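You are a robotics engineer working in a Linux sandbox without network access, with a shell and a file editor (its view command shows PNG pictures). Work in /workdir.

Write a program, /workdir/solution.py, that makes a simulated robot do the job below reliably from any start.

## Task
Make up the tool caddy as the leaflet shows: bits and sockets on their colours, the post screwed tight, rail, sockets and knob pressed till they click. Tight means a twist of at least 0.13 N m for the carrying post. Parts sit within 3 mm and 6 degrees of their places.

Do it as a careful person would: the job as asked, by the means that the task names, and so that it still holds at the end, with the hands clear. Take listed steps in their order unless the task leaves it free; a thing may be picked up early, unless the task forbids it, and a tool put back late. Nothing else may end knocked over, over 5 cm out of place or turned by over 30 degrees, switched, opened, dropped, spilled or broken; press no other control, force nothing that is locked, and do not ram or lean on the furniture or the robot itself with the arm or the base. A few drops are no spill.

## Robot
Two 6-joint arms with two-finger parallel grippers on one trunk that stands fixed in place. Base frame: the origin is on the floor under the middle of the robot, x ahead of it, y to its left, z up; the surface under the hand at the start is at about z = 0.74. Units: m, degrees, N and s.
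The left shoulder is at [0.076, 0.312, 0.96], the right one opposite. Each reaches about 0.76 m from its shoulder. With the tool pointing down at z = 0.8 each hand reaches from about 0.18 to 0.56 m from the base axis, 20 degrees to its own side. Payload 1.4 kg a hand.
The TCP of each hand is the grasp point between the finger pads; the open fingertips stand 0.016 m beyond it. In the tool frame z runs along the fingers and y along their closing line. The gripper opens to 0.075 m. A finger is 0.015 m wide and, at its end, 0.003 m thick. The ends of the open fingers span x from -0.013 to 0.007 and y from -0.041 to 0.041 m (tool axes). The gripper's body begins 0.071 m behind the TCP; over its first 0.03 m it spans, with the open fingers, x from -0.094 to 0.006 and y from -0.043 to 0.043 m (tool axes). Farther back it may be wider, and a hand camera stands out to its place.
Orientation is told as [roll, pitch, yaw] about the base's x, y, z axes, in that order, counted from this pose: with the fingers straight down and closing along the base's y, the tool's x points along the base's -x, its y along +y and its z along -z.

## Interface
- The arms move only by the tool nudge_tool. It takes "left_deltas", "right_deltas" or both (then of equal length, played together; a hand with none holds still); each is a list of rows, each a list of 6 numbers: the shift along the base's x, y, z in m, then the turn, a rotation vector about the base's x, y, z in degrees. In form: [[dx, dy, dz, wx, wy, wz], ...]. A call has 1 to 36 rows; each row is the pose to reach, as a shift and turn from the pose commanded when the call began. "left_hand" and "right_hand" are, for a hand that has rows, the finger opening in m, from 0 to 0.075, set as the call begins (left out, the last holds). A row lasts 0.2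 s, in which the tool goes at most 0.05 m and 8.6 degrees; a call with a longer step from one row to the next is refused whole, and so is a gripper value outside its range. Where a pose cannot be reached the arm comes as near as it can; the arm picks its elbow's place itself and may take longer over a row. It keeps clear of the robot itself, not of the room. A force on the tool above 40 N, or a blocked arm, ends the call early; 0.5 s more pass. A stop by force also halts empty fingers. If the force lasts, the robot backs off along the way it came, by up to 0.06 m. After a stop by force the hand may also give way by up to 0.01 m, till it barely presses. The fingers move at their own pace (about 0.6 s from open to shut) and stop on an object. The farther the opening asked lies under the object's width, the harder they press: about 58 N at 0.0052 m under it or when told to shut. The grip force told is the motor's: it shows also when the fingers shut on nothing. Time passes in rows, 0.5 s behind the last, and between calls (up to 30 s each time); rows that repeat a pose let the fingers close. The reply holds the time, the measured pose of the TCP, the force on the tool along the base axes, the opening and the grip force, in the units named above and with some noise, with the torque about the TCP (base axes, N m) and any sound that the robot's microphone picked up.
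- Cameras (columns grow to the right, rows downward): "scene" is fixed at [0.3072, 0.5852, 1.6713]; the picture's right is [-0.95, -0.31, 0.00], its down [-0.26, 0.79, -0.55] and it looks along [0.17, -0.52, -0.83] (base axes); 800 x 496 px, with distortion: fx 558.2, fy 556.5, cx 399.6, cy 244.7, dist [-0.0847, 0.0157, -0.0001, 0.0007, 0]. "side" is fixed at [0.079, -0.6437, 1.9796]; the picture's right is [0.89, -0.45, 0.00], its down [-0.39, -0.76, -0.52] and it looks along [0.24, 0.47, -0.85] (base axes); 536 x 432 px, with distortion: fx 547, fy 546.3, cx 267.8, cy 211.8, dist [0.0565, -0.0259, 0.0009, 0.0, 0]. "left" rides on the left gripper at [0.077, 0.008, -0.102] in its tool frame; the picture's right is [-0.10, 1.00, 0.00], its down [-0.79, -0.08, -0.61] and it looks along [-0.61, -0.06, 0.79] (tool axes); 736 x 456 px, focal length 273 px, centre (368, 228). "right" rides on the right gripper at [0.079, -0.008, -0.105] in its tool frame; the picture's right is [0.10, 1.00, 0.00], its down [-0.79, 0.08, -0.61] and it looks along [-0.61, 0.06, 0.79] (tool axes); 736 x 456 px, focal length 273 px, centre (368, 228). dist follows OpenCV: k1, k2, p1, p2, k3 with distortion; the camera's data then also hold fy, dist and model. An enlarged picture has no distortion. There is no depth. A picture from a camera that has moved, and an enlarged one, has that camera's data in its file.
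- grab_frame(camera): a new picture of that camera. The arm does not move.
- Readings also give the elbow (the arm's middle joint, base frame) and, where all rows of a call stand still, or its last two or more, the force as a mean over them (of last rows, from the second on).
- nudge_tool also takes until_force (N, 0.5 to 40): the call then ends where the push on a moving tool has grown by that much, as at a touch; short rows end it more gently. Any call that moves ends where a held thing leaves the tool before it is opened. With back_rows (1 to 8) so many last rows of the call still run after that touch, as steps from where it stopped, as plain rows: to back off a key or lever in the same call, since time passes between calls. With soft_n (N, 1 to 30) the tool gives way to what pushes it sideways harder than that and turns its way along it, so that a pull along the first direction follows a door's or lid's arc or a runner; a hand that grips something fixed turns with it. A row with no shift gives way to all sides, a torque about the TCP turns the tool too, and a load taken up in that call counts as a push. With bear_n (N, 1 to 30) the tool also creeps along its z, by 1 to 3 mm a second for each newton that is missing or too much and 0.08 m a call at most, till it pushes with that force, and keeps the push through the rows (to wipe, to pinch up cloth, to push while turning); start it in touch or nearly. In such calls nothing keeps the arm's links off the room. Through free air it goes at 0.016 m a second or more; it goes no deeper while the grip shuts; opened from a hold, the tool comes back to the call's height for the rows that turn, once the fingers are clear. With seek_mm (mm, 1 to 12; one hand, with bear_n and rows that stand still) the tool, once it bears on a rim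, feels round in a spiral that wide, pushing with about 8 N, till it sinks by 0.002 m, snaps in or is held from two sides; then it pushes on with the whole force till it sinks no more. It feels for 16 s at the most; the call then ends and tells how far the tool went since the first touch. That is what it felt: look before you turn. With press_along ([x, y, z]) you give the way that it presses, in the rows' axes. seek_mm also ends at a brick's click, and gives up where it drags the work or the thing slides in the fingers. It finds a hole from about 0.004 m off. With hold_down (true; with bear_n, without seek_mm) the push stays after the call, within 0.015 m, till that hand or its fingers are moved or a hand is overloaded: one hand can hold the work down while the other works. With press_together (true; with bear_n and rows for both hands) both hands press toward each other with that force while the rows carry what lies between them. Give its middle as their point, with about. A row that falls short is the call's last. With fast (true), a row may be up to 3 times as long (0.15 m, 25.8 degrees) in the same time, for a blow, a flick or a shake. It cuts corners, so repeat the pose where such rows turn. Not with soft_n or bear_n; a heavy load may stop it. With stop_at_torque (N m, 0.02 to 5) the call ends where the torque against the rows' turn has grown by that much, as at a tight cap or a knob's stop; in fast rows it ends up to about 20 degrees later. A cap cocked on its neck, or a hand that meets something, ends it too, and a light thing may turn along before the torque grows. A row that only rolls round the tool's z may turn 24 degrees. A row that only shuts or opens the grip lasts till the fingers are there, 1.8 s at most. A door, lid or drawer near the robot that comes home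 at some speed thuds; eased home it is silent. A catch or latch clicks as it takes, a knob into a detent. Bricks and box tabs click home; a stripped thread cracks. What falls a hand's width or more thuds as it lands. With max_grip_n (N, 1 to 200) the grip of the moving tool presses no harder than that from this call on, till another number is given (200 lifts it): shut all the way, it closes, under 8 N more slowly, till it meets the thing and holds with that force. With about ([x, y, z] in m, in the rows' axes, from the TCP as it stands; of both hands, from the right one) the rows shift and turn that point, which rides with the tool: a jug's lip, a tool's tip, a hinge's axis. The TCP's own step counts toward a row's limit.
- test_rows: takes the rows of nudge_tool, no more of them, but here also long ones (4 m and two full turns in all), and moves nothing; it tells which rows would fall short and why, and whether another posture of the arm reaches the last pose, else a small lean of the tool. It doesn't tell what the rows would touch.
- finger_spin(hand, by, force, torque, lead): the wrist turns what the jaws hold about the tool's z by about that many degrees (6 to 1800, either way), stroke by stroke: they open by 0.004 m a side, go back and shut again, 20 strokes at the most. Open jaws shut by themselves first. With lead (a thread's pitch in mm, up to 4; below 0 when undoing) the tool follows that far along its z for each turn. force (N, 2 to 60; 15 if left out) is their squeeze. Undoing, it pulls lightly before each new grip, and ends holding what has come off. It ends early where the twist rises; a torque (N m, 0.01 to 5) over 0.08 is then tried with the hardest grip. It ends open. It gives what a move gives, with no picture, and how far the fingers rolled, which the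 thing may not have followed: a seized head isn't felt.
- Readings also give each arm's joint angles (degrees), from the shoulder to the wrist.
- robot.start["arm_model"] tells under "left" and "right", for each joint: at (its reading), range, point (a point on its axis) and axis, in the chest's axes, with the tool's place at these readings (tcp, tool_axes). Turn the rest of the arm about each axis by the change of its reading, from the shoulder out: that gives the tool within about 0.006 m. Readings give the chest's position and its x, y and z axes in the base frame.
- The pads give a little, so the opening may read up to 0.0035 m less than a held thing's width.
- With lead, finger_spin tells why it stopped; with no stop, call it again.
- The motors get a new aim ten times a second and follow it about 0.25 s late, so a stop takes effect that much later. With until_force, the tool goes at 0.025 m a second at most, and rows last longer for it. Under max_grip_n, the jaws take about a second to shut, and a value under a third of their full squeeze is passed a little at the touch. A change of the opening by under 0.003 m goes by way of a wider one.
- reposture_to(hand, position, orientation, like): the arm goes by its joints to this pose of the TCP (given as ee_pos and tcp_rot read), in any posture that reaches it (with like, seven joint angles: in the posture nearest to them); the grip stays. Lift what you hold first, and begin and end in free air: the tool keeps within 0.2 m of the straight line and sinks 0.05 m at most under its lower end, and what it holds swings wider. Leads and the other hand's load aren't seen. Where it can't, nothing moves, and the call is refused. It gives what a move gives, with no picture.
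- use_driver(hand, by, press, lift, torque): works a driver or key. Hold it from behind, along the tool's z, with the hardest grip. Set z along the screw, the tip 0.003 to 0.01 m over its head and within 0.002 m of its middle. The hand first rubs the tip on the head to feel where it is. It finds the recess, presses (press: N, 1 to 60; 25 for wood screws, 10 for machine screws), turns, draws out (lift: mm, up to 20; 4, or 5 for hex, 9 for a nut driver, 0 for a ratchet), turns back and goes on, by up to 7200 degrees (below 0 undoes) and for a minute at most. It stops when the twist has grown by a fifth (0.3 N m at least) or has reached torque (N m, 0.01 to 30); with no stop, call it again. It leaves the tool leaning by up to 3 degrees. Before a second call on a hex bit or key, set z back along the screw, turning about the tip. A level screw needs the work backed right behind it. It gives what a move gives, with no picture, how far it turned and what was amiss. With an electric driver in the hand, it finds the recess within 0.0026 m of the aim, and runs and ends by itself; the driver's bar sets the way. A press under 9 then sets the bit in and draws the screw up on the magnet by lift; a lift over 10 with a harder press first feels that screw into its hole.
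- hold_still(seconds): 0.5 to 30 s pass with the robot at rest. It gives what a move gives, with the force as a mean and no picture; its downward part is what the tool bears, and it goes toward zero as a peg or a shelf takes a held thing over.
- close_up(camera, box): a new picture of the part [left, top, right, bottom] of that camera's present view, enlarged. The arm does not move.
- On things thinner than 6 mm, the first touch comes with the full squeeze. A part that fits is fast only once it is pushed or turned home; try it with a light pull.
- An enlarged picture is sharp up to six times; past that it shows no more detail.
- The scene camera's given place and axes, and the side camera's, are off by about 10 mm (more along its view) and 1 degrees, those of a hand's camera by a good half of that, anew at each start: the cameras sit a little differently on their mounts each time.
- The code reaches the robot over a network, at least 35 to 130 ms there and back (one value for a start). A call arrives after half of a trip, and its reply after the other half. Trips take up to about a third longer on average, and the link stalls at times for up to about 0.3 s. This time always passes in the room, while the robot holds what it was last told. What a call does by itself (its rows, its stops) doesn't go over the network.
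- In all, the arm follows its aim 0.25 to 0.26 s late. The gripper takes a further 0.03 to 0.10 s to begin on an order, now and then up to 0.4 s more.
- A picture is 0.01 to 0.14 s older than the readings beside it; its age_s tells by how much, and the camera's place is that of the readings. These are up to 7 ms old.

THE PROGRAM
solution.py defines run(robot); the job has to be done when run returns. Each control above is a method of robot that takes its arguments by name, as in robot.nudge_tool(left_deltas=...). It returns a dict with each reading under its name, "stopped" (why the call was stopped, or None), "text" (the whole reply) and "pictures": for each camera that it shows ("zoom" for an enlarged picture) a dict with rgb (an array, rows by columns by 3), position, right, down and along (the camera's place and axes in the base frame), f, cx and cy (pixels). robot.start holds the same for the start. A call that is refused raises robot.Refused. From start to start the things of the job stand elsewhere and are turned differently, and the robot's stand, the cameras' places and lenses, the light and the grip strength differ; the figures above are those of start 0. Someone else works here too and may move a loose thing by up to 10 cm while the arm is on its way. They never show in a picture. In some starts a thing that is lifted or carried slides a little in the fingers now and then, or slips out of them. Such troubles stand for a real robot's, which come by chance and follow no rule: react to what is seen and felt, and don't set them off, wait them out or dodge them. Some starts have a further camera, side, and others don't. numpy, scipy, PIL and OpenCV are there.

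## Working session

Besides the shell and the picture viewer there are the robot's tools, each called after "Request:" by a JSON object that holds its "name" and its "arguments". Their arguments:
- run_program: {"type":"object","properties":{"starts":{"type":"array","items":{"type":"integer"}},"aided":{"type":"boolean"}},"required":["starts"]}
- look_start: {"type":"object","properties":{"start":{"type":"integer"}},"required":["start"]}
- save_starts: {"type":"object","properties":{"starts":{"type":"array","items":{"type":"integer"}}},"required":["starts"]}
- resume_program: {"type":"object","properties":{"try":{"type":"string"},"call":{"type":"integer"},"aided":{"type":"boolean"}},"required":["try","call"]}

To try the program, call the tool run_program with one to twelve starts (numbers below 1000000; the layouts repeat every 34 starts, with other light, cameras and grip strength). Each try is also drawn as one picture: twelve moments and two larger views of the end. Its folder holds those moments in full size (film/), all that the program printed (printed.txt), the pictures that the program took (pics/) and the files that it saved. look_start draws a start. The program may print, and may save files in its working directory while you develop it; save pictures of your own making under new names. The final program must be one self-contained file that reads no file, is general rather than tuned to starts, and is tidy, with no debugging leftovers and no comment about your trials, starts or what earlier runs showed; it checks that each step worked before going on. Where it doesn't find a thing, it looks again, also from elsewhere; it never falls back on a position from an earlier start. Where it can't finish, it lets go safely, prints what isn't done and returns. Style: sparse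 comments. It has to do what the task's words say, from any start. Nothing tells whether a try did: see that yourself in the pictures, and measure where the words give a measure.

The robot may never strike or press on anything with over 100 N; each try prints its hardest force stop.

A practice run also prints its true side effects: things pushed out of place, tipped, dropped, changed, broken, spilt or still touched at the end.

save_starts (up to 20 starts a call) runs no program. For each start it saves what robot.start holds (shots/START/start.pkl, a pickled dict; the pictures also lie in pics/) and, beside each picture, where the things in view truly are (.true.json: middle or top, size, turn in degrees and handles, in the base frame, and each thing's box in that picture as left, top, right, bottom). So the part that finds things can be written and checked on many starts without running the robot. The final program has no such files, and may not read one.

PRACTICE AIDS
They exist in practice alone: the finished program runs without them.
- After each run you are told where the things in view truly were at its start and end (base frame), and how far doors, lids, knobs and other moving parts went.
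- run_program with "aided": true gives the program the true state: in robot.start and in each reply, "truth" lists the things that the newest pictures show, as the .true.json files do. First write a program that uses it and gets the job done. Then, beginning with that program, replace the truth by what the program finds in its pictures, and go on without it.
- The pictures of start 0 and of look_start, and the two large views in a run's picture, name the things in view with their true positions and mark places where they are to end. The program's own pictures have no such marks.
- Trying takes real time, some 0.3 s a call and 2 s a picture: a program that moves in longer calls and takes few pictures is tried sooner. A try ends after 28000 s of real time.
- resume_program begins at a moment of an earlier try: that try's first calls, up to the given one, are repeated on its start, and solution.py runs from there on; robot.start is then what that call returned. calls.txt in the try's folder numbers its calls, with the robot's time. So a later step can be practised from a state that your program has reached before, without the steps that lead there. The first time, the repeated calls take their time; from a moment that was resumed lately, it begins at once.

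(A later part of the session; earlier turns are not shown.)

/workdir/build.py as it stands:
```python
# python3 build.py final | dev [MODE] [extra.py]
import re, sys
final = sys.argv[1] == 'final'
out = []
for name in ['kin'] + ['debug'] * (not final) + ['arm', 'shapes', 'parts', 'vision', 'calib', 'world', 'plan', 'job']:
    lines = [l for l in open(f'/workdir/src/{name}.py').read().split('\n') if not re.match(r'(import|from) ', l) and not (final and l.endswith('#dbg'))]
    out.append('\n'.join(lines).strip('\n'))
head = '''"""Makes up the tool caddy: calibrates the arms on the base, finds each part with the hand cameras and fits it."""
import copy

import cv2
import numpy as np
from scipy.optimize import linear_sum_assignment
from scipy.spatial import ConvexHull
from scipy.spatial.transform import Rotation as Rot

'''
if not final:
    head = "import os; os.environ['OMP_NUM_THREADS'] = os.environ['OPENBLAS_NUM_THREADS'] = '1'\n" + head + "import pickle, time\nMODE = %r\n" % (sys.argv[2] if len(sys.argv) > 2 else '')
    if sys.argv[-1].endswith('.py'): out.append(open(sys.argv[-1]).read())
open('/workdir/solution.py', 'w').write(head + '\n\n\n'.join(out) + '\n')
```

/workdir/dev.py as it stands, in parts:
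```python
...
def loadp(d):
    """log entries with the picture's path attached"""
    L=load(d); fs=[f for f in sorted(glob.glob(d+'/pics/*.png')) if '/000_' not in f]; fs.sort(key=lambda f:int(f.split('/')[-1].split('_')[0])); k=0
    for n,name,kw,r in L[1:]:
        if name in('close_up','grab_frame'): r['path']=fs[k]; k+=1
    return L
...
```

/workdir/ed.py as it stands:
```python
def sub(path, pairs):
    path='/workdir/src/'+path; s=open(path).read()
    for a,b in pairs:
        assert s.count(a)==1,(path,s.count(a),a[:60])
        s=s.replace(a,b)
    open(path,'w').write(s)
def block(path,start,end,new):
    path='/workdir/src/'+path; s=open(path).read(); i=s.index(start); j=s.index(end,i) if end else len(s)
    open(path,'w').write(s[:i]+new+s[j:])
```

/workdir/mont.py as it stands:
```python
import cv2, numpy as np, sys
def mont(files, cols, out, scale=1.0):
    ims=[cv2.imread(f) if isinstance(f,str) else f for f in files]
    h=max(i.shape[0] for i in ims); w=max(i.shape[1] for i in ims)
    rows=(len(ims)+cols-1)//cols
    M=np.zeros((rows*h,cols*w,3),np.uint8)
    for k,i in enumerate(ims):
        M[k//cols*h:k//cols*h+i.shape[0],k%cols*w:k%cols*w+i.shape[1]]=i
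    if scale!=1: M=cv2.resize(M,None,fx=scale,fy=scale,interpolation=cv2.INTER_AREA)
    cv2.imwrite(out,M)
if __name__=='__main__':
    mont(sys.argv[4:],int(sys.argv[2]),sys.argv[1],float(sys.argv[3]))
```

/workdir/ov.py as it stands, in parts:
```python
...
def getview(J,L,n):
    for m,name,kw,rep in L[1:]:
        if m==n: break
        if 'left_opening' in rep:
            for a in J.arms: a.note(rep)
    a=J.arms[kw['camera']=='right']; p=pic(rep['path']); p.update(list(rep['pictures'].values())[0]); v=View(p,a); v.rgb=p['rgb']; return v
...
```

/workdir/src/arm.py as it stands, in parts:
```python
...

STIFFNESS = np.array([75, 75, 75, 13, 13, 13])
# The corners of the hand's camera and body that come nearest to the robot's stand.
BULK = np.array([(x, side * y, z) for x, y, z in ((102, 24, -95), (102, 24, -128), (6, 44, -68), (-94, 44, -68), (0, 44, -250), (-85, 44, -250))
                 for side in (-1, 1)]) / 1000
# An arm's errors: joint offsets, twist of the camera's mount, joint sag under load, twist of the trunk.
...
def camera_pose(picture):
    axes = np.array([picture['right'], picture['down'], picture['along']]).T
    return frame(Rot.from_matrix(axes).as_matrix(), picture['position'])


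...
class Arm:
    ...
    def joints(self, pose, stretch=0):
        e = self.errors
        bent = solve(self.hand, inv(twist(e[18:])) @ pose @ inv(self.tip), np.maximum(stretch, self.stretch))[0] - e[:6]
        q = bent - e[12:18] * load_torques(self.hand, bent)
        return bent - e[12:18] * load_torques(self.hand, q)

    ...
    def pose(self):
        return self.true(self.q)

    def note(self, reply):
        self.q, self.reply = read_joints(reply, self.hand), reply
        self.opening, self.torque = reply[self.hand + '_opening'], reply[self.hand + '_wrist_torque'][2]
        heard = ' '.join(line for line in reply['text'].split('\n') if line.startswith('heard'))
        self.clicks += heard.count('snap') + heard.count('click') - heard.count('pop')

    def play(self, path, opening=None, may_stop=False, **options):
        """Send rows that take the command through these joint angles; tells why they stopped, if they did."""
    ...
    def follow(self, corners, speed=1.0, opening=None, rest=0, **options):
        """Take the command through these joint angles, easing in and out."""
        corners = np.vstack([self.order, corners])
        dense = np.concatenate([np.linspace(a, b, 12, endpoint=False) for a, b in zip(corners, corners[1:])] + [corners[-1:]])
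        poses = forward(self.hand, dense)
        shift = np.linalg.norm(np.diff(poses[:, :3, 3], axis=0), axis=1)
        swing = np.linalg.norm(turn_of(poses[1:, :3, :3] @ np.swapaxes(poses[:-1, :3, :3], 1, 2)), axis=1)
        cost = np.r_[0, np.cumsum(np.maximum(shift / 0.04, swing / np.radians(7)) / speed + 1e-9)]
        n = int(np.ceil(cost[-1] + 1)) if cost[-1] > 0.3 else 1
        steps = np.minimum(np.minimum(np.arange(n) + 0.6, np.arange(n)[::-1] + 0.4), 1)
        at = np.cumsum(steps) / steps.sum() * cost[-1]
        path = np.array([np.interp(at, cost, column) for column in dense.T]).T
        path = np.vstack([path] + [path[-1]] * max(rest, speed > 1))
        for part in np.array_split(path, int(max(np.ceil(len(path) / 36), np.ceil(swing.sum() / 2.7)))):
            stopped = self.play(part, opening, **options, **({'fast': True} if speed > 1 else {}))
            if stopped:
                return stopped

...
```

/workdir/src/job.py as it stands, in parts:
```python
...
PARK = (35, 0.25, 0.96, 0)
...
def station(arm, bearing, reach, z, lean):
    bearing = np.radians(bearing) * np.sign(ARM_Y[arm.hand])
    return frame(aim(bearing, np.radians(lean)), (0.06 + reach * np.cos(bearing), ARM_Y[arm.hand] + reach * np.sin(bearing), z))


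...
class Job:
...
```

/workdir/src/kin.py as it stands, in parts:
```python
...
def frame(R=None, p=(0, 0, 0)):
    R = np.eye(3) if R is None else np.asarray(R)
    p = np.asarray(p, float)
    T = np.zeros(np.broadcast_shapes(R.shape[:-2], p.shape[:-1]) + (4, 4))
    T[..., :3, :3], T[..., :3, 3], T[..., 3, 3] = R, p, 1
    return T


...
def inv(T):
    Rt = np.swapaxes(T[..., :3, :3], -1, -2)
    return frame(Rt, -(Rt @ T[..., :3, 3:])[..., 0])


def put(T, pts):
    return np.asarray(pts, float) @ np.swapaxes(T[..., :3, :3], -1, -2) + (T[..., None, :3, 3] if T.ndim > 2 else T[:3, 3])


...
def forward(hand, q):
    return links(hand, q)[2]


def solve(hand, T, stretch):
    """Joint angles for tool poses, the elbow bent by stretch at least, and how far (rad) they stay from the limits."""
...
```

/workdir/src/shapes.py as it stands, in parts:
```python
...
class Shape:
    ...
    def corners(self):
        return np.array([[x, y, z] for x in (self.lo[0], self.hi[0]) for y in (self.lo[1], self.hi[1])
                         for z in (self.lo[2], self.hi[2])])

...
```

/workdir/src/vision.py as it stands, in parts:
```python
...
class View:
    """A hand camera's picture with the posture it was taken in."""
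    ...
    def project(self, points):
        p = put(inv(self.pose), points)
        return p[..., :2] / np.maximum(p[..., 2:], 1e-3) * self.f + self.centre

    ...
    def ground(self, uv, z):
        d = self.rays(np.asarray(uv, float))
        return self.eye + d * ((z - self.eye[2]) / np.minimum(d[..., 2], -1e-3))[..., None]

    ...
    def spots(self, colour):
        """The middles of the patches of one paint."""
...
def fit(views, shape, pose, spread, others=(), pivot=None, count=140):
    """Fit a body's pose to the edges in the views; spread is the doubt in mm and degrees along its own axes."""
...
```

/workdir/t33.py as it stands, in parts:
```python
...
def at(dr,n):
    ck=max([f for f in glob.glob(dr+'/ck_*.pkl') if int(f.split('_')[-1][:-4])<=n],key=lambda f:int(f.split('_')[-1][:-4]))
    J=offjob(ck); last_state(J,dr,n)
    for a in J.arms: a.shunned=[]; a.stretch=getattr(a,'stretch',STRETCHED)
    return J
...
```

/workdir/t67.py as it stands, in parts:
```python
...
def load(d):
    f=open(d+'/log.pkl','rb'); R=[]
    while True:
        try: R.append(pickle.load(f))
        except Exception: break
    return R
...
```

```bash
cd /workdir; python3 - <<'E'
import numpy as np
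np.set_printoptions(suppress=True,linewidth=200)
R=np.load('osc.npy')
K=R[(R[:,0]==192)&(R[:,2]==0)&(R[:,8]<66)]
for k in K[:60]: print(k[1:6].astype(int),k[6:12].round(),k[13:16].round(1),k[19:22].round())
for s in np.unique(R[:,0]):
    print(int(s),[ (np.percentile(abs(k[:,14]),[50,90,100]).round(1).tolist() if len(k) else '') for h in (0,1) for k in [R[(R[:,0]==s)&(R[:,2]==h)&(R[:,8]<60)&(R[:,3]>0)]]])
E
```

```text
[34  0  1  1  6] [14. 51. 49. 73. 22. -6.] [-1.5  0.8 -1.2] [ 32. -45.  46.]
[41  0  1  1  7] [ 61.  40.  64.  66. -21. 102.] [-0.9  1.2 -0.9] [ 62. -75.  17.]
[146   0   1   1   7] [-15.  60.  50.  54.   1.   4.] [-0.2  0.3 -0.4] [ 56. -53. -10.]
[148   0   0   0   5] [-15.  52.  38.  75.   1.   4.] [ 0.4  0.7 -2.6] [ -9. -12.  20.]
[149   0   0   1  10] [  -1.   47.   44.   79.  -27. -103.] [ 0.2  0.5 -4.4] [-4.  5.  5.]
[150   0   1   0   4] [  -1.   46.   54.   71.  -27. -103.] [ 0.1 -0.6  0.4] [-2. 11. -8.]
[152   0   0   0   2] [  -1.   47.   44.   79.  -27. -103.] [-0.4  1.1 -4.4] [  2. -11.   8.]
[157   0   0   1  13] [ -2.  48.  46.  77. -12. 101.] [-0.  -0.5 -1.8] [ 19. -29.  33.]
[158   0   1   0   4] [ -2.  47.  57.  67. -12. 101.] [0.2 0.2 0.3] [ -1.  11. -10.]
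[160   0   0   0   2] [ -2.  48.  46.  77. -12. 101.] [-0.8  1.2 -1.4] [  1. -11.  10.]
[210   0   0   1   6] [-15.  52.  63.  51.   0.   5.] [-0.7  2.6 -0.6] [ 48. -41. -13.]
[211   0   1   0   3] [-15.  53.  64.  49.   0.   5.] [-0.7  0.2 -0.1] [ 1.  2. -3.]
[213   0   0   0   3] [-14.  56.  66.  45.   0.   5.] [-0.6  0.5 -0.1] [ 3.  1. -4.]
[214   0   0   0   1] [-14.  56.  65.  45.   0.   5.] [-0.3 -0.2  0.3] [-0. -0.  0.]
[218   0   0   0   6] [-15.  51.  53.  62.   1.   5.] [ 0.3  1.6 -1. ] [ -7. -15.  22.]
[255   0   0   1  10] [ 8. 54. 46. 59. 18. 52.] [ 0.7 -1.  -0.3] [ 49. -58.  -6.]
[256   0   1   0   3] [ 8. 54. 49. 55. 18. 52.] [ 0.9 -1.1  0.5] [-0.  4. -4.]
[258   0   0   0   3] [ 8. 55. 51. 52. 18. 52.] [ 0.  -0.4  0.6] [ 2.  2. -4.]
[259   0   0   0   1] [ 8. 56. 51. 51. 18. 52.] [-0.5  0.8 -0.4] [ 1. -1. -0.]
[260   0   0   0   3] [ 8. 57. 52. 50. 18. 52.] [-0.6 -0.   0. ] [ 1.  1. -2.]
[261   0   0   0   2] [ 8. 57. 53. 49. 18. 52.] [-0.3 -0.1  0.1] [ 0.  1. -0.]
[262   0   0   0   3] [ 8. 57. 55. 47. 18. 52.] [-0.  -0.9  0.7] [ 0.  2. -2.]
[263   0   0   0   1] [ 8. 57. 55. 47. 18. 52.] [-0.2  0.  -0.2] [0. 0. 0.]
[264   0   0   0   4] [ 8. 57. 38. 64. 18. 52.] [-0.4  2.1 -0.9] [ -0. -16.  17.]
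[265   0   0   0  11] [45. 48. 56. 46.  1.  4.] [ 1.  -0.7  0.8] [ -9.  18. -18.]
[266   0   1   0   4] [45. 48. 63. 38.  1.  4.] [ 0.8 -0.3  0.3] [ 1.  7. -7.]
[268   0   0   0   2] [45. 50. 60. 40.  1.  4.] [ 0.  -0.2  0.4] [ 1. -3.  2.]
[269   0   0   0   2] [45. 50. 60. 40.  1.  3.] [ 0.2 -0.3  0.7] [ 1. -0. -0.]
[270   0   0   0   6] [45. 52. 62. 38.  1.  4.] [-0.3  0.  -0.8] [ 1.  2. -2.]
[271   0   0   0   4] [46. 52. 64. 37.  1.  3.] [-1.1 -1.5  0.2] [ 1.  2. -1.]
[272   0   0   0   3] [46. 51. 62. 37.  1.  4.] [-0.1 -0.2  0.2] [-1. -2.  0.]
[273   0   0   0   1] [46. 51. 62. 37.  1.  4.] [-0.1 -0.2  0.1] [0. 0. 0.]
[274   0   1   0   4] [46. 50. 53. 47.  1.  3.] [ 0.5  0.  -0.2] [-1. -9. 10.]
[276   0   0   0   2] [46. 50. 50. 51.  1.  3.] [-0.  -0.4 -0.1] [ 0. -4.  4.]
[373   0   1   1   8] [ 2. 56. 58. 36. -0.  0.] [-0.6  3.5 -1.8] [ 51. -46. -29.]
[375   0   0   0   2] [ 2. 59. 53. 36. -0.  1.] [-0.1  0.9 -1. ] [ 3. -4. -0.]
[376   0   0   0   2] [ 2. 59. 56. 35. -0.  0.] [ 0.5 -0.4  0. ] [-0.  2. -1.]
[377   0   0   0   1] [ 2. 58. 57. 34. -0.  0.] [ 1.2 -0.6  0.5] [-1.  1. -1.]
[378   0   0   0   2] [ 2. 58. 59. 31. -0. -0.] [ 0.9 -0.4  0.1] [ 0.  2. -3.]
[379   0   0   0   1] [ 2. 58. 59. 32. -0. -0.] [ 0.7 -0.1 -0.3] [ 0. -0.  0.]
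[380   0   0   0   3] [ 2. 60. 59. 30. -0. -0.] [ 0.1 -0.5  0.2] [ 1.  1. -1.]
[381   0   0   0   2] [ 2. 60. 60. 30. -0.  0.] [ 0.  -0.1 -0. ] [ 0.  0. -0.]
[382   0   0   0   1] [ 2. 60. 60. 30. -0.  0.] [ 0.1  0.1 -0.3] [0. 0. 0.]
[383   0   0   0   1] [ 2. 60. 60. 30. -0.  0.] [-0.   0.7 -0.5] [0. 0. 0.]
[384   0   0   0   6] [ 2. 52. 38. 59. -0.  0.] [ 0.6  1.7 -0.7] [ -8. -21.  30.]
[411   0   1   1   8] [  4.  58.  52.  45. -15. -39.] [-0.1  1.8 -0.9] [ 54. -52. -20.]
[413   0   0   0   4] [  4.  52.  38.  65. -15. -39.] [ 0.8  1.1 -0.7] [ -7. -14.  20.]
[414   0   0   1   7] [ -1.  43.  52.  67.  -5. -90.] [ 0.2  0.1 -0.7] [-9. 14.  2.]
[415   0   1   0   4] [ -1.  42.  61.  59.  -5. -90.] [ 0.4  1.3 -1.2] [-1.  9. -8.]
[417   0   0   0   2] [ -1.  43.  52.  67.  -5. -90.] [-0.8  1.3 -1.4] [ 1. -9.  8.]
[422   0   0   1   5] [-7. 50. 41. 69. 28. 36.] [-1.2  2.1 -2.1] [ 20. -35.  28.]
[423   0   1   0   4] [-7. 48. 54. 58. 28. 36.] [ 0.6  0.2 -0.3] [ -2.  13. -11.]
[425   0   0   0   3] [-7. 50. 41. 69. 28. 36.] [-0.4  2.6 -1.6] [  2. -13.  11.]
[454   0   1   1  10] [-0. 65. 40. 56. 20. 60.] [-1.5 -1.1 -0.8] [ 60. -63.  -8.]
[456   0   0   0   4] [-0. 52. 38. 70. 20. 60.] [ 0.8 -0.6  0.4] [-12.  -2.  14.]
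[457   0   0   1  15] [ -1.  43.  51.  68.  -5. -90.] [ 0.2  1.1 -0.9] [-9. 13. -3.]
[458   0   1   0   4] [ -1.  43.  60.  60.  -5. -90.] [ 0.7  0.3 -0.2] [-1.  9. -8.]
[460   0   0   0   2] [ -1.  43.  51.  68.  -5. -90.] [-0.7  0.8 -1. ] [ 1. -9.  8.]
[465   0   0   1   5] [-6. 51. 39. 69. 28. 36.] [-2.7  3.1 -2.7] [ 20. -35.  29.]
[466   0   1   0   4] [-6. 49. 53. 58. 28. 36.] [ 0.3  0.7 -0.6] [ -2.  13. -11.]
169 [[0.6, 1.0, 1.2], [0.6, 1.6, 2.6]]
170 [[1.1, 2.0, 2.6], [0.6, 1.2, 1.5]]
171 [[0.6, 1.7, 1.8], [1.0, 2.6, 4.2]]
172 [[0.6, 1.2, 2.0], [1.7, 2.5, 3.9]]
173 [[0.6, 1.1, 2.0], [0.6, 1.6, 1.8]]
174 [[1.7, 3.5, 4.0], [0.6, 1.7, 1.8]]
175 [[1.5, 3.4, 4.5], [0.7, 1.2, 2.0]]
176 [[0.6, 1.0, 1.0], [0.6, 1.6, 1.7]]
178 [[0.6, 1.2, 1.4], [0.5, 1.0, 1.4]]
179 [[0.8, 1.4, 1.8], [0.4, 1.6, 2.6]]
180 [[0.4, 1.1, 1.3], [0.4, 0.8, 1.0]]
181 [[0.5, 1.5, 1.6], [1.1, 1.8, 1.9]]
182 [[0.8, 1.2, 1.9], [0.5, 1.5, 1.9]]
183 [[0.5, 0.9, 1.1], [1.0, 1.7, 1.8]]
184 [[0.8, 2.2, 2.4], [1.5, 2.4, 3.0]]
185 [[0.5, 0.9, 1.3], [0.6, 1.4, 2.4]]
186 [[0.5, 0.8, 1.3], [1.6, 2.4, 2.7]]
187 [[1.4, 2.1, 2.2], [0.4, 0.8, 1.1]]
188 [[0.5, 1.0, 2.3], [0.9, 2.4, 2.8]]
189 [[0.8, 3.0, 4.1], [2.0, 3.3, 3.5]]
191 [[0.4, 0.8, 1.2], [0.5, 0.9, 1.1]]
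192 [[0.8, 2.1, 3.5], [0.7, 2.0, 2.4]]
193 [[0.4, 1.5, 1.9], [1.6, 2.4, 3.6]]
194 [[0.8, 1.4, 3.5], [1.5, 1.8, 2.3]]
```

```bash
cd /workdir; cat > t81.py <<'E'
from t33 import *
from scipy.optimize import least_squares
from mont import mont
dr='runs/049_start192'
J=at(dr,383); W=J.world; L=loadp(dr); s=W.knob; y=W.sockets[2]
s.pose=frame(None,(.598,-.298,.744)); ims=[]
for n in (374,412,519,560,562):
    v=getview(J,L,n); uv=v.spots(s.keys[0])[:1]; g=v.ground(uv,.763)[0]
    f=max([fit([v],s.shape,frame(None,g-(0,0,.019)),[d,d,d,2,2,0],[],count=70) for d in (4,8)],key=lambda f:f.support)
    print(n,round(f.support,2),((f.pose-s.pose)[:3,3]*1e3).round(1),np.degrees(f.pose[:2,2]).round(1))
for n in (66,147,603,605,708):
    v=getview(J,L,n); ims.append(v.image[:,:,::-1].copy()); print(n,np.degrees(v.q).round(1))
for e in L[1:]:
    if e[0] in (65,146,602,604): print(e[0],e[3]['right_joint angles'],np.array(e[2].get('right_deltas',[[0]*6]))[-3:].round(3))
mont(ims,3,'o.png',.55)
E
python3 t81.py; grep -B3 "^  66 TROUBLE\|^ 147 TROUBLE" runs/049_start192/dbg.txt
```

```text
374 0.98 [7.6 0.1 6.5] [-1.2  0.5]
412 0.56 [32.8 -6.5 12.8] [ 1.5 -2.6]
519 0.98 [11.3  2.3 13.9] [-2.3  0. ]
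560 0.99 [7.  1.3 8.3] [-1.5  1. ]
562 0.55 [38.7  8.5 16.3] [-0.1  3.8]
66 [-53.2  52.4  64.5  64.1  -0.8 -13. ]
147 [-14.8  60.   50.8  53.9   0.4   3.5]
603 [  4.4  62.8  37.9  56.8 -20.5 -60.2]
605 [  4.5  63.8  39.2  57.1 -20.5 -60.2]
708 [ 2.8 56.7 56.2 37.1 -0.6 -0.8]
65 [-34.2, 4.6, 0.0, 104.0, 64.8, 89.9, -1.8] [[0 0 0 0 0 0]]
146 [-14.8, 60.0, 0.0, 50.5, 54.0, 89.5, -3.5] [[ 0.254  0.012 -0.123 -3.117 -6.818 20.325]
 [ 0.27   0.022 -0.141 -3.307 -7.437 22.04 ]
 [ 0.27   0.022 -0.141 -3.307 -7.437 22.04 ]]
602 [4.5, 62.6, 0.0, 38.6, 56.5, 110.5, 60.2] [[  0.32    0.154  -0.113  -9.733 -16.441 -24.085]
 [  0.333   0.175  -0.126  -9.536 -18.293 -25.688]
 [  0.333   0.175  -0.126  -9.536 -18.293 -25.688]]
604 [4.5, 63.5, 0.0, 39.6, 56.6, 110.5, 60.2] [[0. 0. 0. 0. 0. 0.]]
  64 drag [-0.08  0.03] ['purple socket']
  64 take purple socket left -2.9 staging tilt 0 [ 0.304 -0.048  0.741]
  66    sight 0.00 [ 1.3  0.9 -0.  -0.   0.  -0. ]
  66 TROUBLE base it is not where it was
--
 144 == base t=199 cpu=38 MB=262
 144 take driver right -4.8 staging tilt 8 [ 0.56  -0.444  0.739]
 147    sight 0.03 [ 5.5  2.2  0.2 -0.  -0.   1.4]
 147 TROUBLE driver it is not where it was
```

View /workdir/o.png

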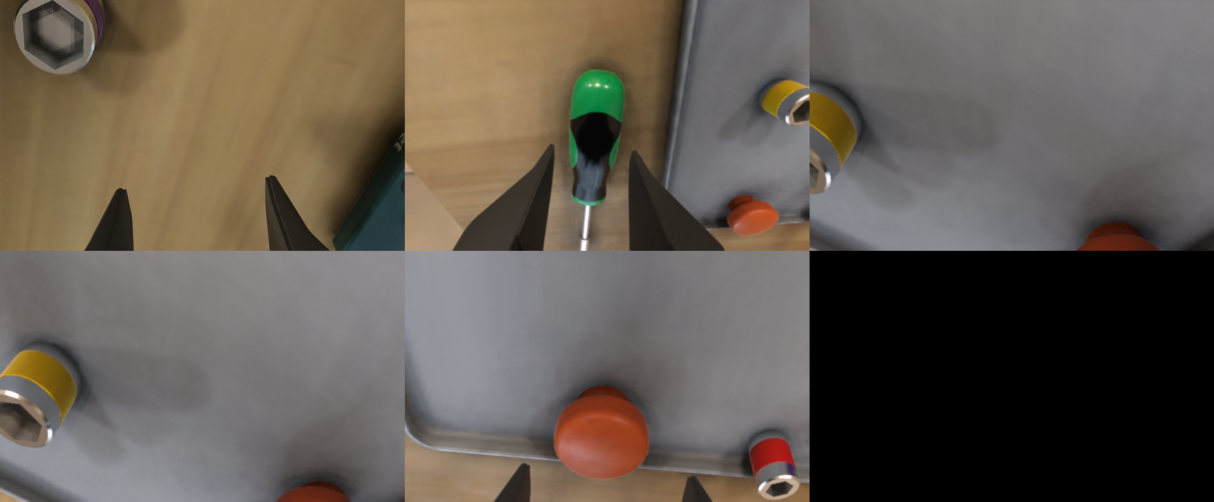

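```bash
cd /workdir; python3 - <<'E'
from ed import *
sub('arm.py',[('''        n = int(np.ceil(cost[-1] + 1)) if cost[-1] > 0.3 else 1
        steps = np.minimum(np.minimum(np.arange(n) + 0.6, np.arange(n)[::-1] + 0.4), 1)
''','''        easing = GENTLE if speed > 0.5 and shift.sum() > 0.035 and corners[:, 2].min() < 1.3 else BRISK
        steps = np.convolve(np.ones(int(np.ceil(cost[-1]))), easing if cost[-1] > 0.3 else 1)
'''),
('''STIFFNESS = np.array([75, 75, 75, 13, 13, 13])
''','''STIFFNESS = np.array([75, 75, 75, 13, 13, 13])
# The stages in which the speed changes, row by row; a stretched arm needs more of them so as not to swing.
BRISK, GENTLE = (0.6, 0.4), (0.17, 0.36, 0.33, 0.14)
''')])
E
cat > x25.py <<'E'
def run(robot):
    global GENTLE
    job = Job(robot); arm = job.arms[1]; G = GENTLE
    for goal in ([0, 65, 40, 56, 20, 60], [2, 56, 58, 36, 0, 0]):
        for GENTLE in (BRISK, G):
            arm.follow([arm.joints(station(arm, *PARK))], 1.5, 0)
            arm.follow([np.radians(goal)], 1.8, 0.05, 1)
            Q = [arm.q]; t = arm.reply['clock']
            for k in range(9):
                p = robot.close_up(camera='right', box=[300, 200, 420, 280])['pictures']['zoom']
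                Q.append(solve('right', camera_pose(p) @ inv(arm.mount), 0)[0])
            arm.play(arm.order[None]); Q.append(arm.q)
            print(goal[2], len(GENTLE), 'dt %.3f' % ((arm.reply['clock'] - t - 0.7) / 10), 'z', ((forward('right', np.array(Q)) - forward('right', arm.order))[:, 2, 3] * 1e3).round(), 'elbow', np.degrees(np.array(Q) - arm.order)[:, 2].round(1))
E
python3 build.py dev '' x25.py
```

```text
(no output)
```

Request:
{"name": "run_program", "arguments": {"starts": [192,175], "aided": true}}

```text
start 192: the program ran to its end; ended at 28 s after 48 calls; force stops 0; side effects: none; picture: runs/050_start192/film.png
truly, at the start (base frame, m): caddy base middle [0.506, 0.035, 0.757], turned -91.0 degrees; bit holder middle [0.58, 0.335, 0.754], turned -89.0 degrees; red ringed bit middle [0.466, 0.29, 0.769], turned -89.0 degrees; orange ringed bit middle [0.51, 0.327, 0.769], turned -89.0 degrees; yellow ringed bit middle [0.464, 0.398, 0.769], turned -89.0 degrees; green ringed bit middle [0.509, 0.363, 0.769], turned -89.0 degrees; blue ringed bit middle [0.511, 0.291, 0.769], turned -89.0 degrees; purple ringed bit middle [0.465, 0.362, 0.769], turned -89.0 degrees; white ringed bit middle [0.509, 0.399, 0.769], turned -89.0 degrees; black ringed bit middle [0.465, 0.326, 0.769], turned -89.0 degrees; pocket level middle [0.349, 0.302, 0.751], turned 126.0 degrees; bit driver middle [0.588, -0.423, 0.753], turned -101.0 degrees; socket rail middle [0.521, -0.16, 0.753], turned 0.0 degrees; red ringed socket middle [0.635, -0.194, 0.758], turned 92.0 degrees; orange ringed socket middle [0.419, -0.312, 0.758], turned 110.0 degrees; yellow ringed socket middle [0.516, -0.293, 0.758], turned -116.0 degrees
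truly, at the end (base frame, m): caddy base middle [0.506, 0.035, 0.757], turned -91.0 degrees; bit holder middle [0.58, 0.335, 0.754], turned -89.0 degrees; red ringed bit middle [0.466, 0.29, 0.769], turned -89.0 degrees; orange ringed bit middle [0.51, 0.327, 0.769], turned -89.0 degrees; yellow ringed bit middle [0.464, 0.398, 0.769], turned -89.0 degrees; green ringed bit middle [0.509, 0.363, 0.769], turned -89.0 degrees; blue ringed bit middle [0.511, 0.291, 0.769], turned -89.0 degrees; purple ringed bit middle [0.465, 0.362, 0.769], turned -89.0 degrees; white ringed bit middle [0.509, 0.399, 0.769], turned -89.0 degrees; black ringed bit middle [0.465, 0.326, 0.769], turned -89.0 degrees; pocket level middle [0.349, 0.302, 0.751], turned 126.0 degrees; bit driver middle [0.588, -0.423, 0.753], turned -101.0 degrees; socket rail middle [0.521, -0.16, 0.753], turned 0.0 degrees; red ringed socket middle [0.635, -0.194, 0.758], turned 92.0 degrees; orange ringed socket middle [0.419, -0.312, 0.758], turned 110.0 degrees; yellow ringed socket middle [0.516, -0.293, 0.758], turned -116.0 degrees
40 2 dt 0.060 z [12. 12. 10.  8.  6.  6.  6.  6.  6.  6.  5.] elbow [1.7 1.8 2.  2.6 2.6 2.7 2.8 2.7 2.7 2.4 2.7]
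40 4 dt 0.060 z [11.  9.  7.  6.  5.  4.  5.  5.  5.  5.  4.] elbow [0.9 1.1 1.4 1.6 1.9 1.8 1.7 1.7 1.6 1.6 1.7]
58 2 dt 0.060 z [-9. -9. -7. -6. -5. -6. -6. -6. -6. -6. -6.] elbow [2.5 2.5 2.1 1.9 1.7 1.8 1.8 1.8 1.8 1.8 1.9]
58 4 dt 0.060 z [-3. -2. -1. -1. -1. -1. -1. -1. -1. -1. -2.] elbow [0.7 0.6 0.5 0.5 0.5 0.5 0.5 0.5 0.5 0.5 0.6]

start 175: the program ran to its end; ended at 30 s after 48 calls; force stops 0; side effects: none; picture: runs/050_start175/film.png
truly, at the start (base frame, m): caddy base middle [0.568, -0.022, 0.757], turned -90.0 degrees; bit holder middle [0.635, 0.284, 0.754], turned -92.0 degrees; red ringed bit middle [0.519, 0.245, 0.769], turned -92.0 degrees; orange ringed bit middle [0.565, 0.28, 0.769], turned -92.0 degrees; yellow ringed bit middle [0.523, 0.353, 0.769], turned -92.0 degrees; green ringed bit middle [0.566, 0.316, 0.769], turned -92.0 degrees; blue ringed bit middle [0.564, 0.244, 0.769], turned -92.0 degrees; purple ringed bit middle [0.521, 0.317, 0.769], turned -92.0 degrees; white ringed bit middle [0.568, 0.352, 0.769], turned -92.0 degrees; black ringed bit middle [0.52, 0.281, 0.769], turned -92.0 degrees; pocket level middle [0.331, 0.257, 0.751], turned -92.0 degrees; bit driver middle [0.568, -0.371, 0.757], turned -90.0 degrees; socket rail middle [0.568, -0.219, 0.753], turned 0.0 degrees; red ringed socket middle [0.533, -0.283, 0.758], turned 176.0 degrees; orange ringed socket middle [0.762, -0.385, 0.754], turned 16.0 degrees; yellow ringed socket middle [0.417, 0.036, 0.754], turned -66.0 degrees
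truly, at the end (base frame, m): caddy base middle [0.568, -0.022, 0.757], turned -90.0 degrees; bit holder middle [0.635, 0.284, 0.754], turned -92.0 degrees; red ringed bit middle [0.519, 0.245, 0.769], turned -92.0 degrees; orange ringed bit middle [0.565, 0.28, 0.769], turned -92.0 degrees; yellow ringed bit middle [0.523, 0.353, 0.769], turned -92.0 degrees; green ringed bit middle [0.566, 0.316, 0.769], turned -92.0 degrees; blue ringed bit middle [0.564, 0.244, 0.769], turned -92.0 degrees; purple ringed bit middle [0.521, 0.317, 0.769], turned -92.0 degrees; white ringed bit middle [0.568, 0.352, 0.769], turned -92.0 degrees; black ringed bit middle [0.52, 0.281, 0.769], turned -92.0 degrees; pocket level middle [0.331, 0.257, 0.751], turned -92.0 degrees; bit driver middle [0.568, -0.371, 0.757], turned -90.0 degrees; socket rail middle [0.568, -0.219, 0.753], turned 0.0 degrees; red ringed socket middle [0.533, -0.283, 0.758], turned 176.0 degrees; orange ringed socket middle [0.762, -0.385, 0.754], turned 16.0 degrees; yellow ringed socket middle [0.417, 0.036, 0.754], turned -66.0 degrees
40 2 dt 0.110 z [ -8. -11.  -7.  -2.  -2.  -2.  -2.  -2.  -2.  -2.  -2.] elbow [4.1 4.3 3.2 2.6 2.7 2.7 2.7 2.7 2.7 2.7 2.9]
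40 4 dt 0.110 z [-1. -1. -0. -0. -0.  2.  2.  2.  2.  2.  2.] elbow [1.2 0.8 0.7 0.9 0.9 0.3 0.2 0.2 0.2 0.3 0.7]
58 2 dt 0.110 z [2. 2. 3. 3. 3. 3. 3. 3. 3. 3. 3.] elbow [ 0.2 -0.2 -0.2 -0.1 -0.1 -0.2 -0.2 -0.2 -0.2 -0.2  0.1]
58 4 dt 0.110 z [3. 2. 2. 2. 2. 2. 2. 2. 2. 2. 3.] elbow [-0.2 -0.5 -0.5 -0.4 -0.4 -0.4 -0.4 -0.4 -0.4 -0.4 -0.1]
```

```bash
cd /workdir; python3 - <<'E'
import glob,cv2,json,numpy as np
from mont import mont
fs=sorted(glob.glob('runs/050_start192/pics/*zoom*.png')); print(len(fs),fs[:2])
ims=[cv2.imread(f) for f in fs]
mont([ims[9*k+j] for k in range(4) for j in (0,1,2,3,5,8)],6,'o.png',.27)
for k in range(4):
    g=[cv2.cvtColor(im,6).astype(np.float32) for im in ims[9*k:9*k+9]]
    print([np.round(cv2.phaseCorrelate(cv2.GaussianBlur(a[:300],(0,0),3),cv2.GaussianBlur(g[-1][:300],(0,0),3))[0]).tolist() for a in g[:5]])
E
```

```text
36 ['runs/050_start192/pics/004_zoom.png', 'runs/050_start192/pics/005_zoom.png']
[[-0.0, 0.0], [0.0, -0.0], [-0.0, -0.0], [0.0, -0.0], [-0.0, -0.0]]
[[0.0, -0.0], [-0.0, -0.0], [-0.0, -0.0], [0.0, -0.0], [0.0, -0.0]]
[[0.0, -0.0], [-0.0, -0.0], [-0.0, -0.0], [0.0, -0.0], [0.0, -0.0]]
[[-0.0, -0.0], [0.0, -0.0], [0.0, -0.0], [-0.0, -0.0], [0.0, -0.0]]
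```

View /workdir/o.png

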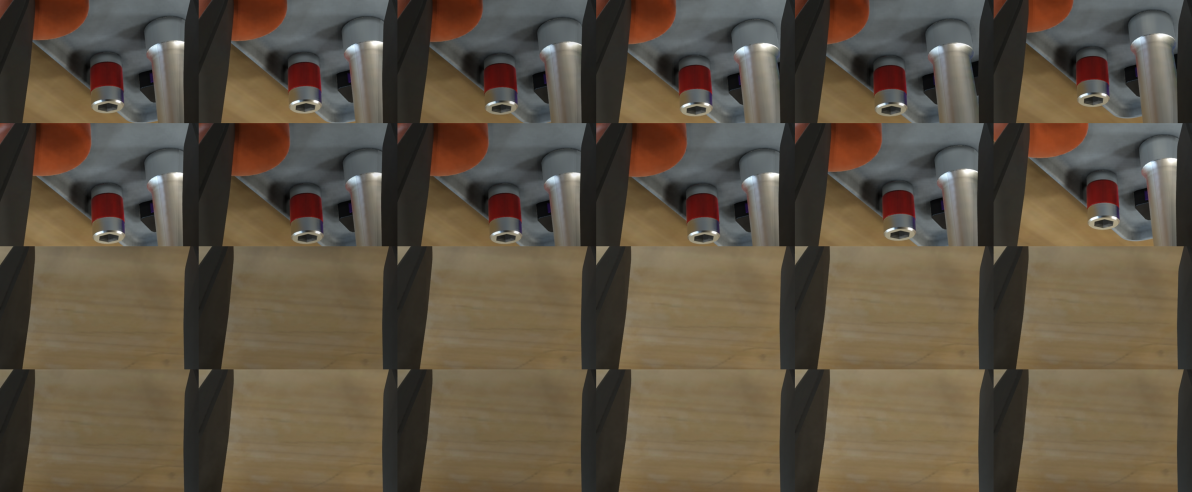

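```bash
cd /workdir; cat > x25.py <<'E'
def run(robot):
    global GENTLE
    job = Job(robot); arm = job.arms[1]; G = GENTLE
    goal = np.radians([0, 65, 40, 56, 20, 60])
    for GENTLE, speed in ((BRISK, 1.8), (G, 0.6)):
        arm.follow([arm.joints(station(arm, *PARK))], 1.5, 0)
        arm.follow([goal], speed, 0.05, 1)
        for k in range(5):
            p = robot.close_up(camera='right', box=[168, 40, 568, 288])['pictures']['zoom']
            print(arm.reply['clock'], np.degrees(solve('right', camera_pose(p) @ inv(arm.mount), 0)[0]).round(1), arm.reply['right_wrist_force'])
            arm.note(robot.hold_still(seconds=0.5 + 0.4 * k))
        robot.grab_frame(camera='scene')
E
python3 build.py dev '' x25.py
```

```text
(no output)
```

Request:
{"name": "run_program", "arguments": {"starts": [192], "aided": true}}

```text
start 192: the program ran to its end; ended at 34 s after 26 calls; force stops 0; side effects: none; picture: runs/051_start192/film.png
truly, at the start (base frame, m): caddy base middle [0.506, 0.035, 0.757], turned -91.0 degrees; bit holder middle [0.58, 0.335, 0.754], turned -89.0 degrees; red ringed bit middle [0.466, 0.29, 0.769], turned -89.0 degrees; orange ringed bit middle [0.51, 0.327, 0.769], turned -89.0 degrees; yellow ringed bit middle [0.464, 0.398, 0.769], turned -89.0 degrees; green ringed bit middle [0.509, 0.363, 0.769], turned -89.0 degrees; blue ringed bit middle [0.511, 0.291, 0.769], turned -89.0 degrees; purple ringed bit middle [0.465, 0.362, 0.769], turned -89.0 degrees; white ringed bit middle [0.509, 0.399, 0.769], turned -89.0 degrees; black ringed bit middle [0.465, 0.326, 0.769], turned -89.0 degrees; pocket level middle [0.349, 0.302, 0.751], turned 126.0 degrees; bit driver middle [0.588, -0.423, 0.753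], turned -101.0 degrees; socket rail middle [0.521, -0.16, 0.753], turned 0.0 degrees; red ringed socket middle [0.635, -0.194, 0.758], turned 92.0 degrees; orange ringed socket middle [0.419, -0.312, 0.758], turned 110.0 degrees; yellow ringed socket middle [0.516, -0.293, 0.758], turned -116.0 degrees
truly, at the end (base frame, m): caddy base middle [0.506, 0.035, 0.757], turned -91.0 degrees; bit holder middle [0.58, 0.335, 0.754], turned -89.0 degrees; red ringed bit middle [0.466, 0.29, 0.769], turned -89.0 degrees; orange ringed bit middle [0.51, 0.327, 0.769], turned -89.0 degrees; yellow ringed bit middle [0.464, 0.398, 0.769], turned -89.0 degrees; green ringed bit middle [0.509, 0.363, 0.769], turned -89.0 degrees; blue ringed bit middle [0.511, 0.291, 0.769], turned -89.0 degrees; purple ringed bit middle [0.465, 0.362, 0.769], turned -89.0 degrees; white ringed bit middle [0.509, 0.399, 0.769], turned -89.0 degrees; black ringed bit middle [0.465, 0.326, 0.769], turned -89.0 degrees; pocket level middle [0.349, 0.302, 0.751], turned 126.0 degrees; bit driver middle [0.588, -0.423, 0.753], turned -101.0 degrees; socket rail middle [0.521, -0.16, 0.753], turned 0.0 degrees; red ringed socket middle [0.635, -0.194, 0.758], turned 92.0 degrees; orange ringed socket middle [0.419, -0.312, 0.758], turned 110.0 degrees; yellow ringed socket middle [0.516, -0.293, 0.758], turned -116.0 degrees
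5.0 [-0.3 62.7 43.1 53.1 19.8 59.9] [2.7, -0.6, 1.6]
6.1 [-0.3 62.8 43.6 54.5 19.9 59.9] [-6.7, 0.2, -0.7]
7.7 [-0.3 62.8 43.3 54.4 19.8 59.9] [-5.2, -0.7, 0.1]
9.6 [-0.3 62.8 43.3 54.4 19.8 59.9] [-5.0, -0.4, -0.7]
11.9 [-0.3 62.8 43.2 54.5 19.8 59.9] [-5.8, -0.9, -1.3]
24.4 [-0.2 64.4 41.7 55.5 20.  59.6] [-5.4, 0.7, -1.1]
25.6 [-0.2 64.4 41.7 55.5 20.  59.6] [-4.5, 0.2, -0.8]
27.1 [-0.2 64.4 41.7 55.5 20.  59.6] [-4.1, -1.1, 0.1]
29.0 [-0.2 64.4 41.6 55.5 20.  59.6] [-3.8, -0.1, -0.2]
31.3 [-0.2 64.4 41.6 55.5 20.  59.7] [-4.5, 0.2, -1.2]
```

```bash
cd /workdir; cat > t82.py <<'E'
from t33 import *
from mont import mont
import json
dr='runs/049_start192'
J=at(dr,383); W=J.world; s=W.knob; s.pose=frame(None,(.598,-.298,.744)); ims=[]
for f in sorted(glob.glob('runs/051_start192/pics/*.png')):
    if 'scene' in f and '000' not in f: ims.append(cv2.resize(cv2.imread(f)[:248,100:500],(736,456)))
    if 'zoom' not in f: continue
    v=View(pic(f),J.arms[1]); im=v.image[:,:,::-1].copy()
    for t in (s,*W.trays,*W.sockets):
        for sol in t.shape.solids:
            p=put(t.pose,sol)
            if put(inv(v.pose),p)[:,2].min()>.01: cv2.polylines(im,[cv2.convexHull(v.project(p).astype(np.int32))],True,(0,255,0),2)
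    ims.append(im)
mont(ims,6,'o.png',.3)
E
python3 t82.py
```

```text
(no output)
```

View /workdir/o.png

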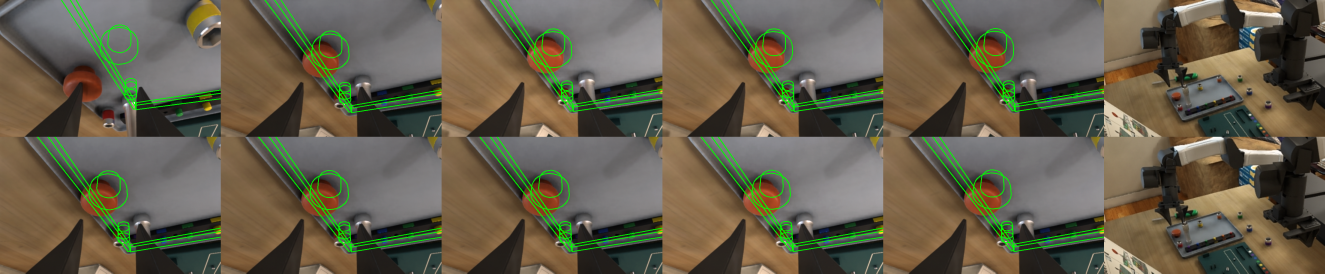

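```bash
cd /workdir; python3 - <<'E'
import numpy as np,glob,re
np.set_printoptions(suppress=True,linewidth=200)
R=np.load('osc.npy'); D={(int(r[0]),int(r[1])):r for r in R}; S=[]
for d in sorted(glob.glob('runs/04[79]_*')):
    s=int(d.split('start')[1])
    if s==175: continue
    for l in open(d+'/dbg.txt'):
        m=re.match(r' *(\d+) +(sight|base) ([\d.]+) (?:\d+ )?\[(.*)\]',l)
        if m and (s,int(m[1])-1) in D:
            r=D[s,int(m[1])-1]; v=np.array(m[4].split(),float)
            S.append((s,r[1],r[4],r[8],r[20],float(m[3]),np.linalg.norm(v[:3]),m[2]=='sight',r[5]))
S=np.array(S)
for lo,hi in ((0,45),(45,55),(55,65),(65,80),(80,100),(100,180)):
  for f in (0,1):
    k=S[(S[:,3]>=lo)&(S[:,3]<hi)&(S[:,2]==f)&(S[:,7]>0)]
    if len(k): print(lo,hi,'fast' if f else 'slow',len(k),np.percentile(k[:,6],[50,90,100]).round(1),'lost',(k[:,5]<.2).sum())
print(S[(S[:,2]>0)&(S[:,3]<62)&(S[:,7]>0)][:,[0,1,3,4,8,5,6]].round(1))
E
```

```text
0 45 slow 59 [ 2.   6.  12.9] lost 3
0 45 fast 31 [ 2.4  5.9 15.9] lost 4
45 55 slow 58 [1.8 3.7 7.4] lost 0
45 55 fast 16 [2.3 3.7 5.9] lost 4
55 65 slow 65 [2.  5.2 8.2] lost 1
55 65 fast 12 [ 3.2 16.9 23.4] lost 3
65 80 slow 95 [2.2 4.7 8.2] lost 1
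65 80 fast 13 [1.5 2.3 5.2] lost 2
80 100 slow 84 [ 2.   5.  15.2] lost 0
80 100 fast 26 [1.8 2.8 6.7] lost 0
100 180 slow 67 [2.3 5.4 7.2] lost 2
100 180 fast 42 [1.5 3.8 6.1] lost 2
[[ 169.   617.    42.6  -59.8   11.     0.7    1.2]
 [ 170.    80.    41.3  -54.7   13.     0.9    2.6]
 [ 170.   287.    44.4  -57.9   10.     0.9    2.4]
 [ 171.    81.    45.1  -58.8   12.     0.     1.3]
 [ 171.   122.    44.7  -58.2   11.     0.8    1.4]
 [ 171.   392.    46.8  -80.9    6.     0.8    2.4]
 [ 171.   616.    45.4  -57.4   10.     0.8    1.7]
 [ 172.   121.    34.9  -69.    11.     0.8    7.5]
 [ 172.   350.    40.9  -62.1   10.     0.9    1.4]
 [ 173.   271.    42.8  -59.6    8.     0.8    1.7]
 [ 174.   328.    45.   -57.5    8.     1.     6.5]
 [ 174.   447.    32.8  -69.7   10.     0.     5.9]
 [ 174.   488.    41.8  -60.7   10.     0.9    1.1]
 [ 178.   117.    43.3  -61.2   10.     0.9    3.9]
 [ 178.   348.    43.9  -18.5   13.     0.4    5.3]
 [ 179.   107.    50.9  -51.     6.     0.4    2.5]
 [ 179.   725.    54.9  -47.1    7.     0.8    0.8]
 [ 180.    98.    41.4  -23.6    9.     0.9    1.3]
 [ 180.   137.    42.4  -36.3    7.     0.5    1.4]
 [ 180.   263.    53.2  -49.2    7.     0.8    2.6]
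 [ 181.   134.    42.7  -61.2   11.     0.7    2.4]
 [ 181.   581.    52.9  -50.1   11.     0.4    1.9]
 [ 182.    82.    39.6  -57.2   13.     0.9    2.7]
 [ 182.   411.    42.5  -60.5   11.     0.7    1.7]
 [ 182.   462.    58.8  -43.2    7.     0.9    0.4]
 [ 183.    98.    44.8  -59.1    9.     0.7    3.5]
 [ 184.    97.    44.7  -58.9    9.     0.9    2.4]
 [ 185.    63.    50.3  -53.5   14.     0.8    0.6]
 [ 185.   102.    56.5  -47.2    6.     0.4    2.9]
 [ 185.   519.    35.8  -66.5   11.     0.7    3.2]
 [ 186.   145.    33.3  -68.3   10.     0.8    2. ]
 [ 186.   167.    42.8  -59.5   13.     0.9   15.9]
 [ 187.    63.    42.   -61.3   10.     0.9    1.6]
 [ 187.   270.    49.4  -52.1    7.     0.6    1.3]
 [ 188.   215.    41.  -109.     8.     0.     3.5]
 [ 188.   340.    46.1 -100.4    6.     0.     3.7]
 [ 188.   381.    42.2  -59.6    8.     0.9    1.5]
 [ 188.   405.    51.5  -50.4    7.     0.6    1.5]
 [ 188.   735.    40.1  -61.7   12.     0.8    2.9]
 [ 189.   108.    51.9  -51.4    6.     0.5    3.7]
 [ 189.   502.    35.8  -68.7    7.     0.8    0.7]
 [ 191.   401.    46.5  -56.3   10.     0.8    2.2]
 [ 192.   146.    50.2  -53.4    7.     0.     5.9]
 [ 192.   228.    44.4  -57.4   14.     0.6    4.4]
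 [ 192.   373.    57.9  -45.7    8.     0.9    8.4]
 [ 192.   411.    51.9  -51.7    8.     0.     3.2]
 [ 192.   454.    40.2  -63.4   10.     0.     0.9]
 [ 192.   518.    57.2  -46.4    8.     0.1   23.4]
 [ 192.   559.    57.1  -46.5    8.     0.2   17.9]
 [ 192.   561.    37.7  -19.4    7.     0.     1.3]
 [ 192.   707.    57.4  -46.2    8.     0.     3.9]
 [ 193.   167.    56.8  -45.2    6.     0.6    3.6]
 [ 194.   626.    45.2  -56.9   11.     0.7    2.7]
 [ 194.   685.    41.6  -60.4   11.     0.7    1.4]]
```

```bash
cd /workdir; cat > x25.py <<'E'
def run(robot):
    global GENTLE
    job = Job(robot); arm = job.arms[1]; G = GENTLE
    goal = np.radians([0, 65, 40, 56, 20, 60])
    def shot(tag):
        p = robot.close_up(camera='right', box=[168, 40, 568, 288])['pictures']['zoom']
        print(tag, arm.reply['clock'], np.degrees(solve('right', camera_pose(p) @ inv(arm.mount), 0)[0]).round(1), arm.reply['right_wrist_force'])
    for GENTLE, speed, rest, opening in ((BRISK, 1.8, 1, .05), (G, 1.8, 1, .05), (BRISK, 1.0, 1, .05), (G, 1.0, 1, .05), (BRISK, 1.8, 6, .05), (BRISK, 1.8, 1, None), (BRISK, 1.02, 1, .05)):
        arm.follow([arm.joints(station(arm, *PARK))], 1.5, 0)
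        arm.follow([goal], speed, opening, rest)
        shot((len(GENTLE), speed, rest, opening))
    arm.follow([arm.joints(station(arm, *PARK))], 1.5, 0)
    arm.follow([goal], 1.8, .05, 1); arm.play(arm.order[None]); shot('hold')
E
python3 build.py dev '' x25.py; sed -i 's/051_/052_/; s/mont(ims,6/mont(ims,4/' t82.py
```

```text
(no output)
```

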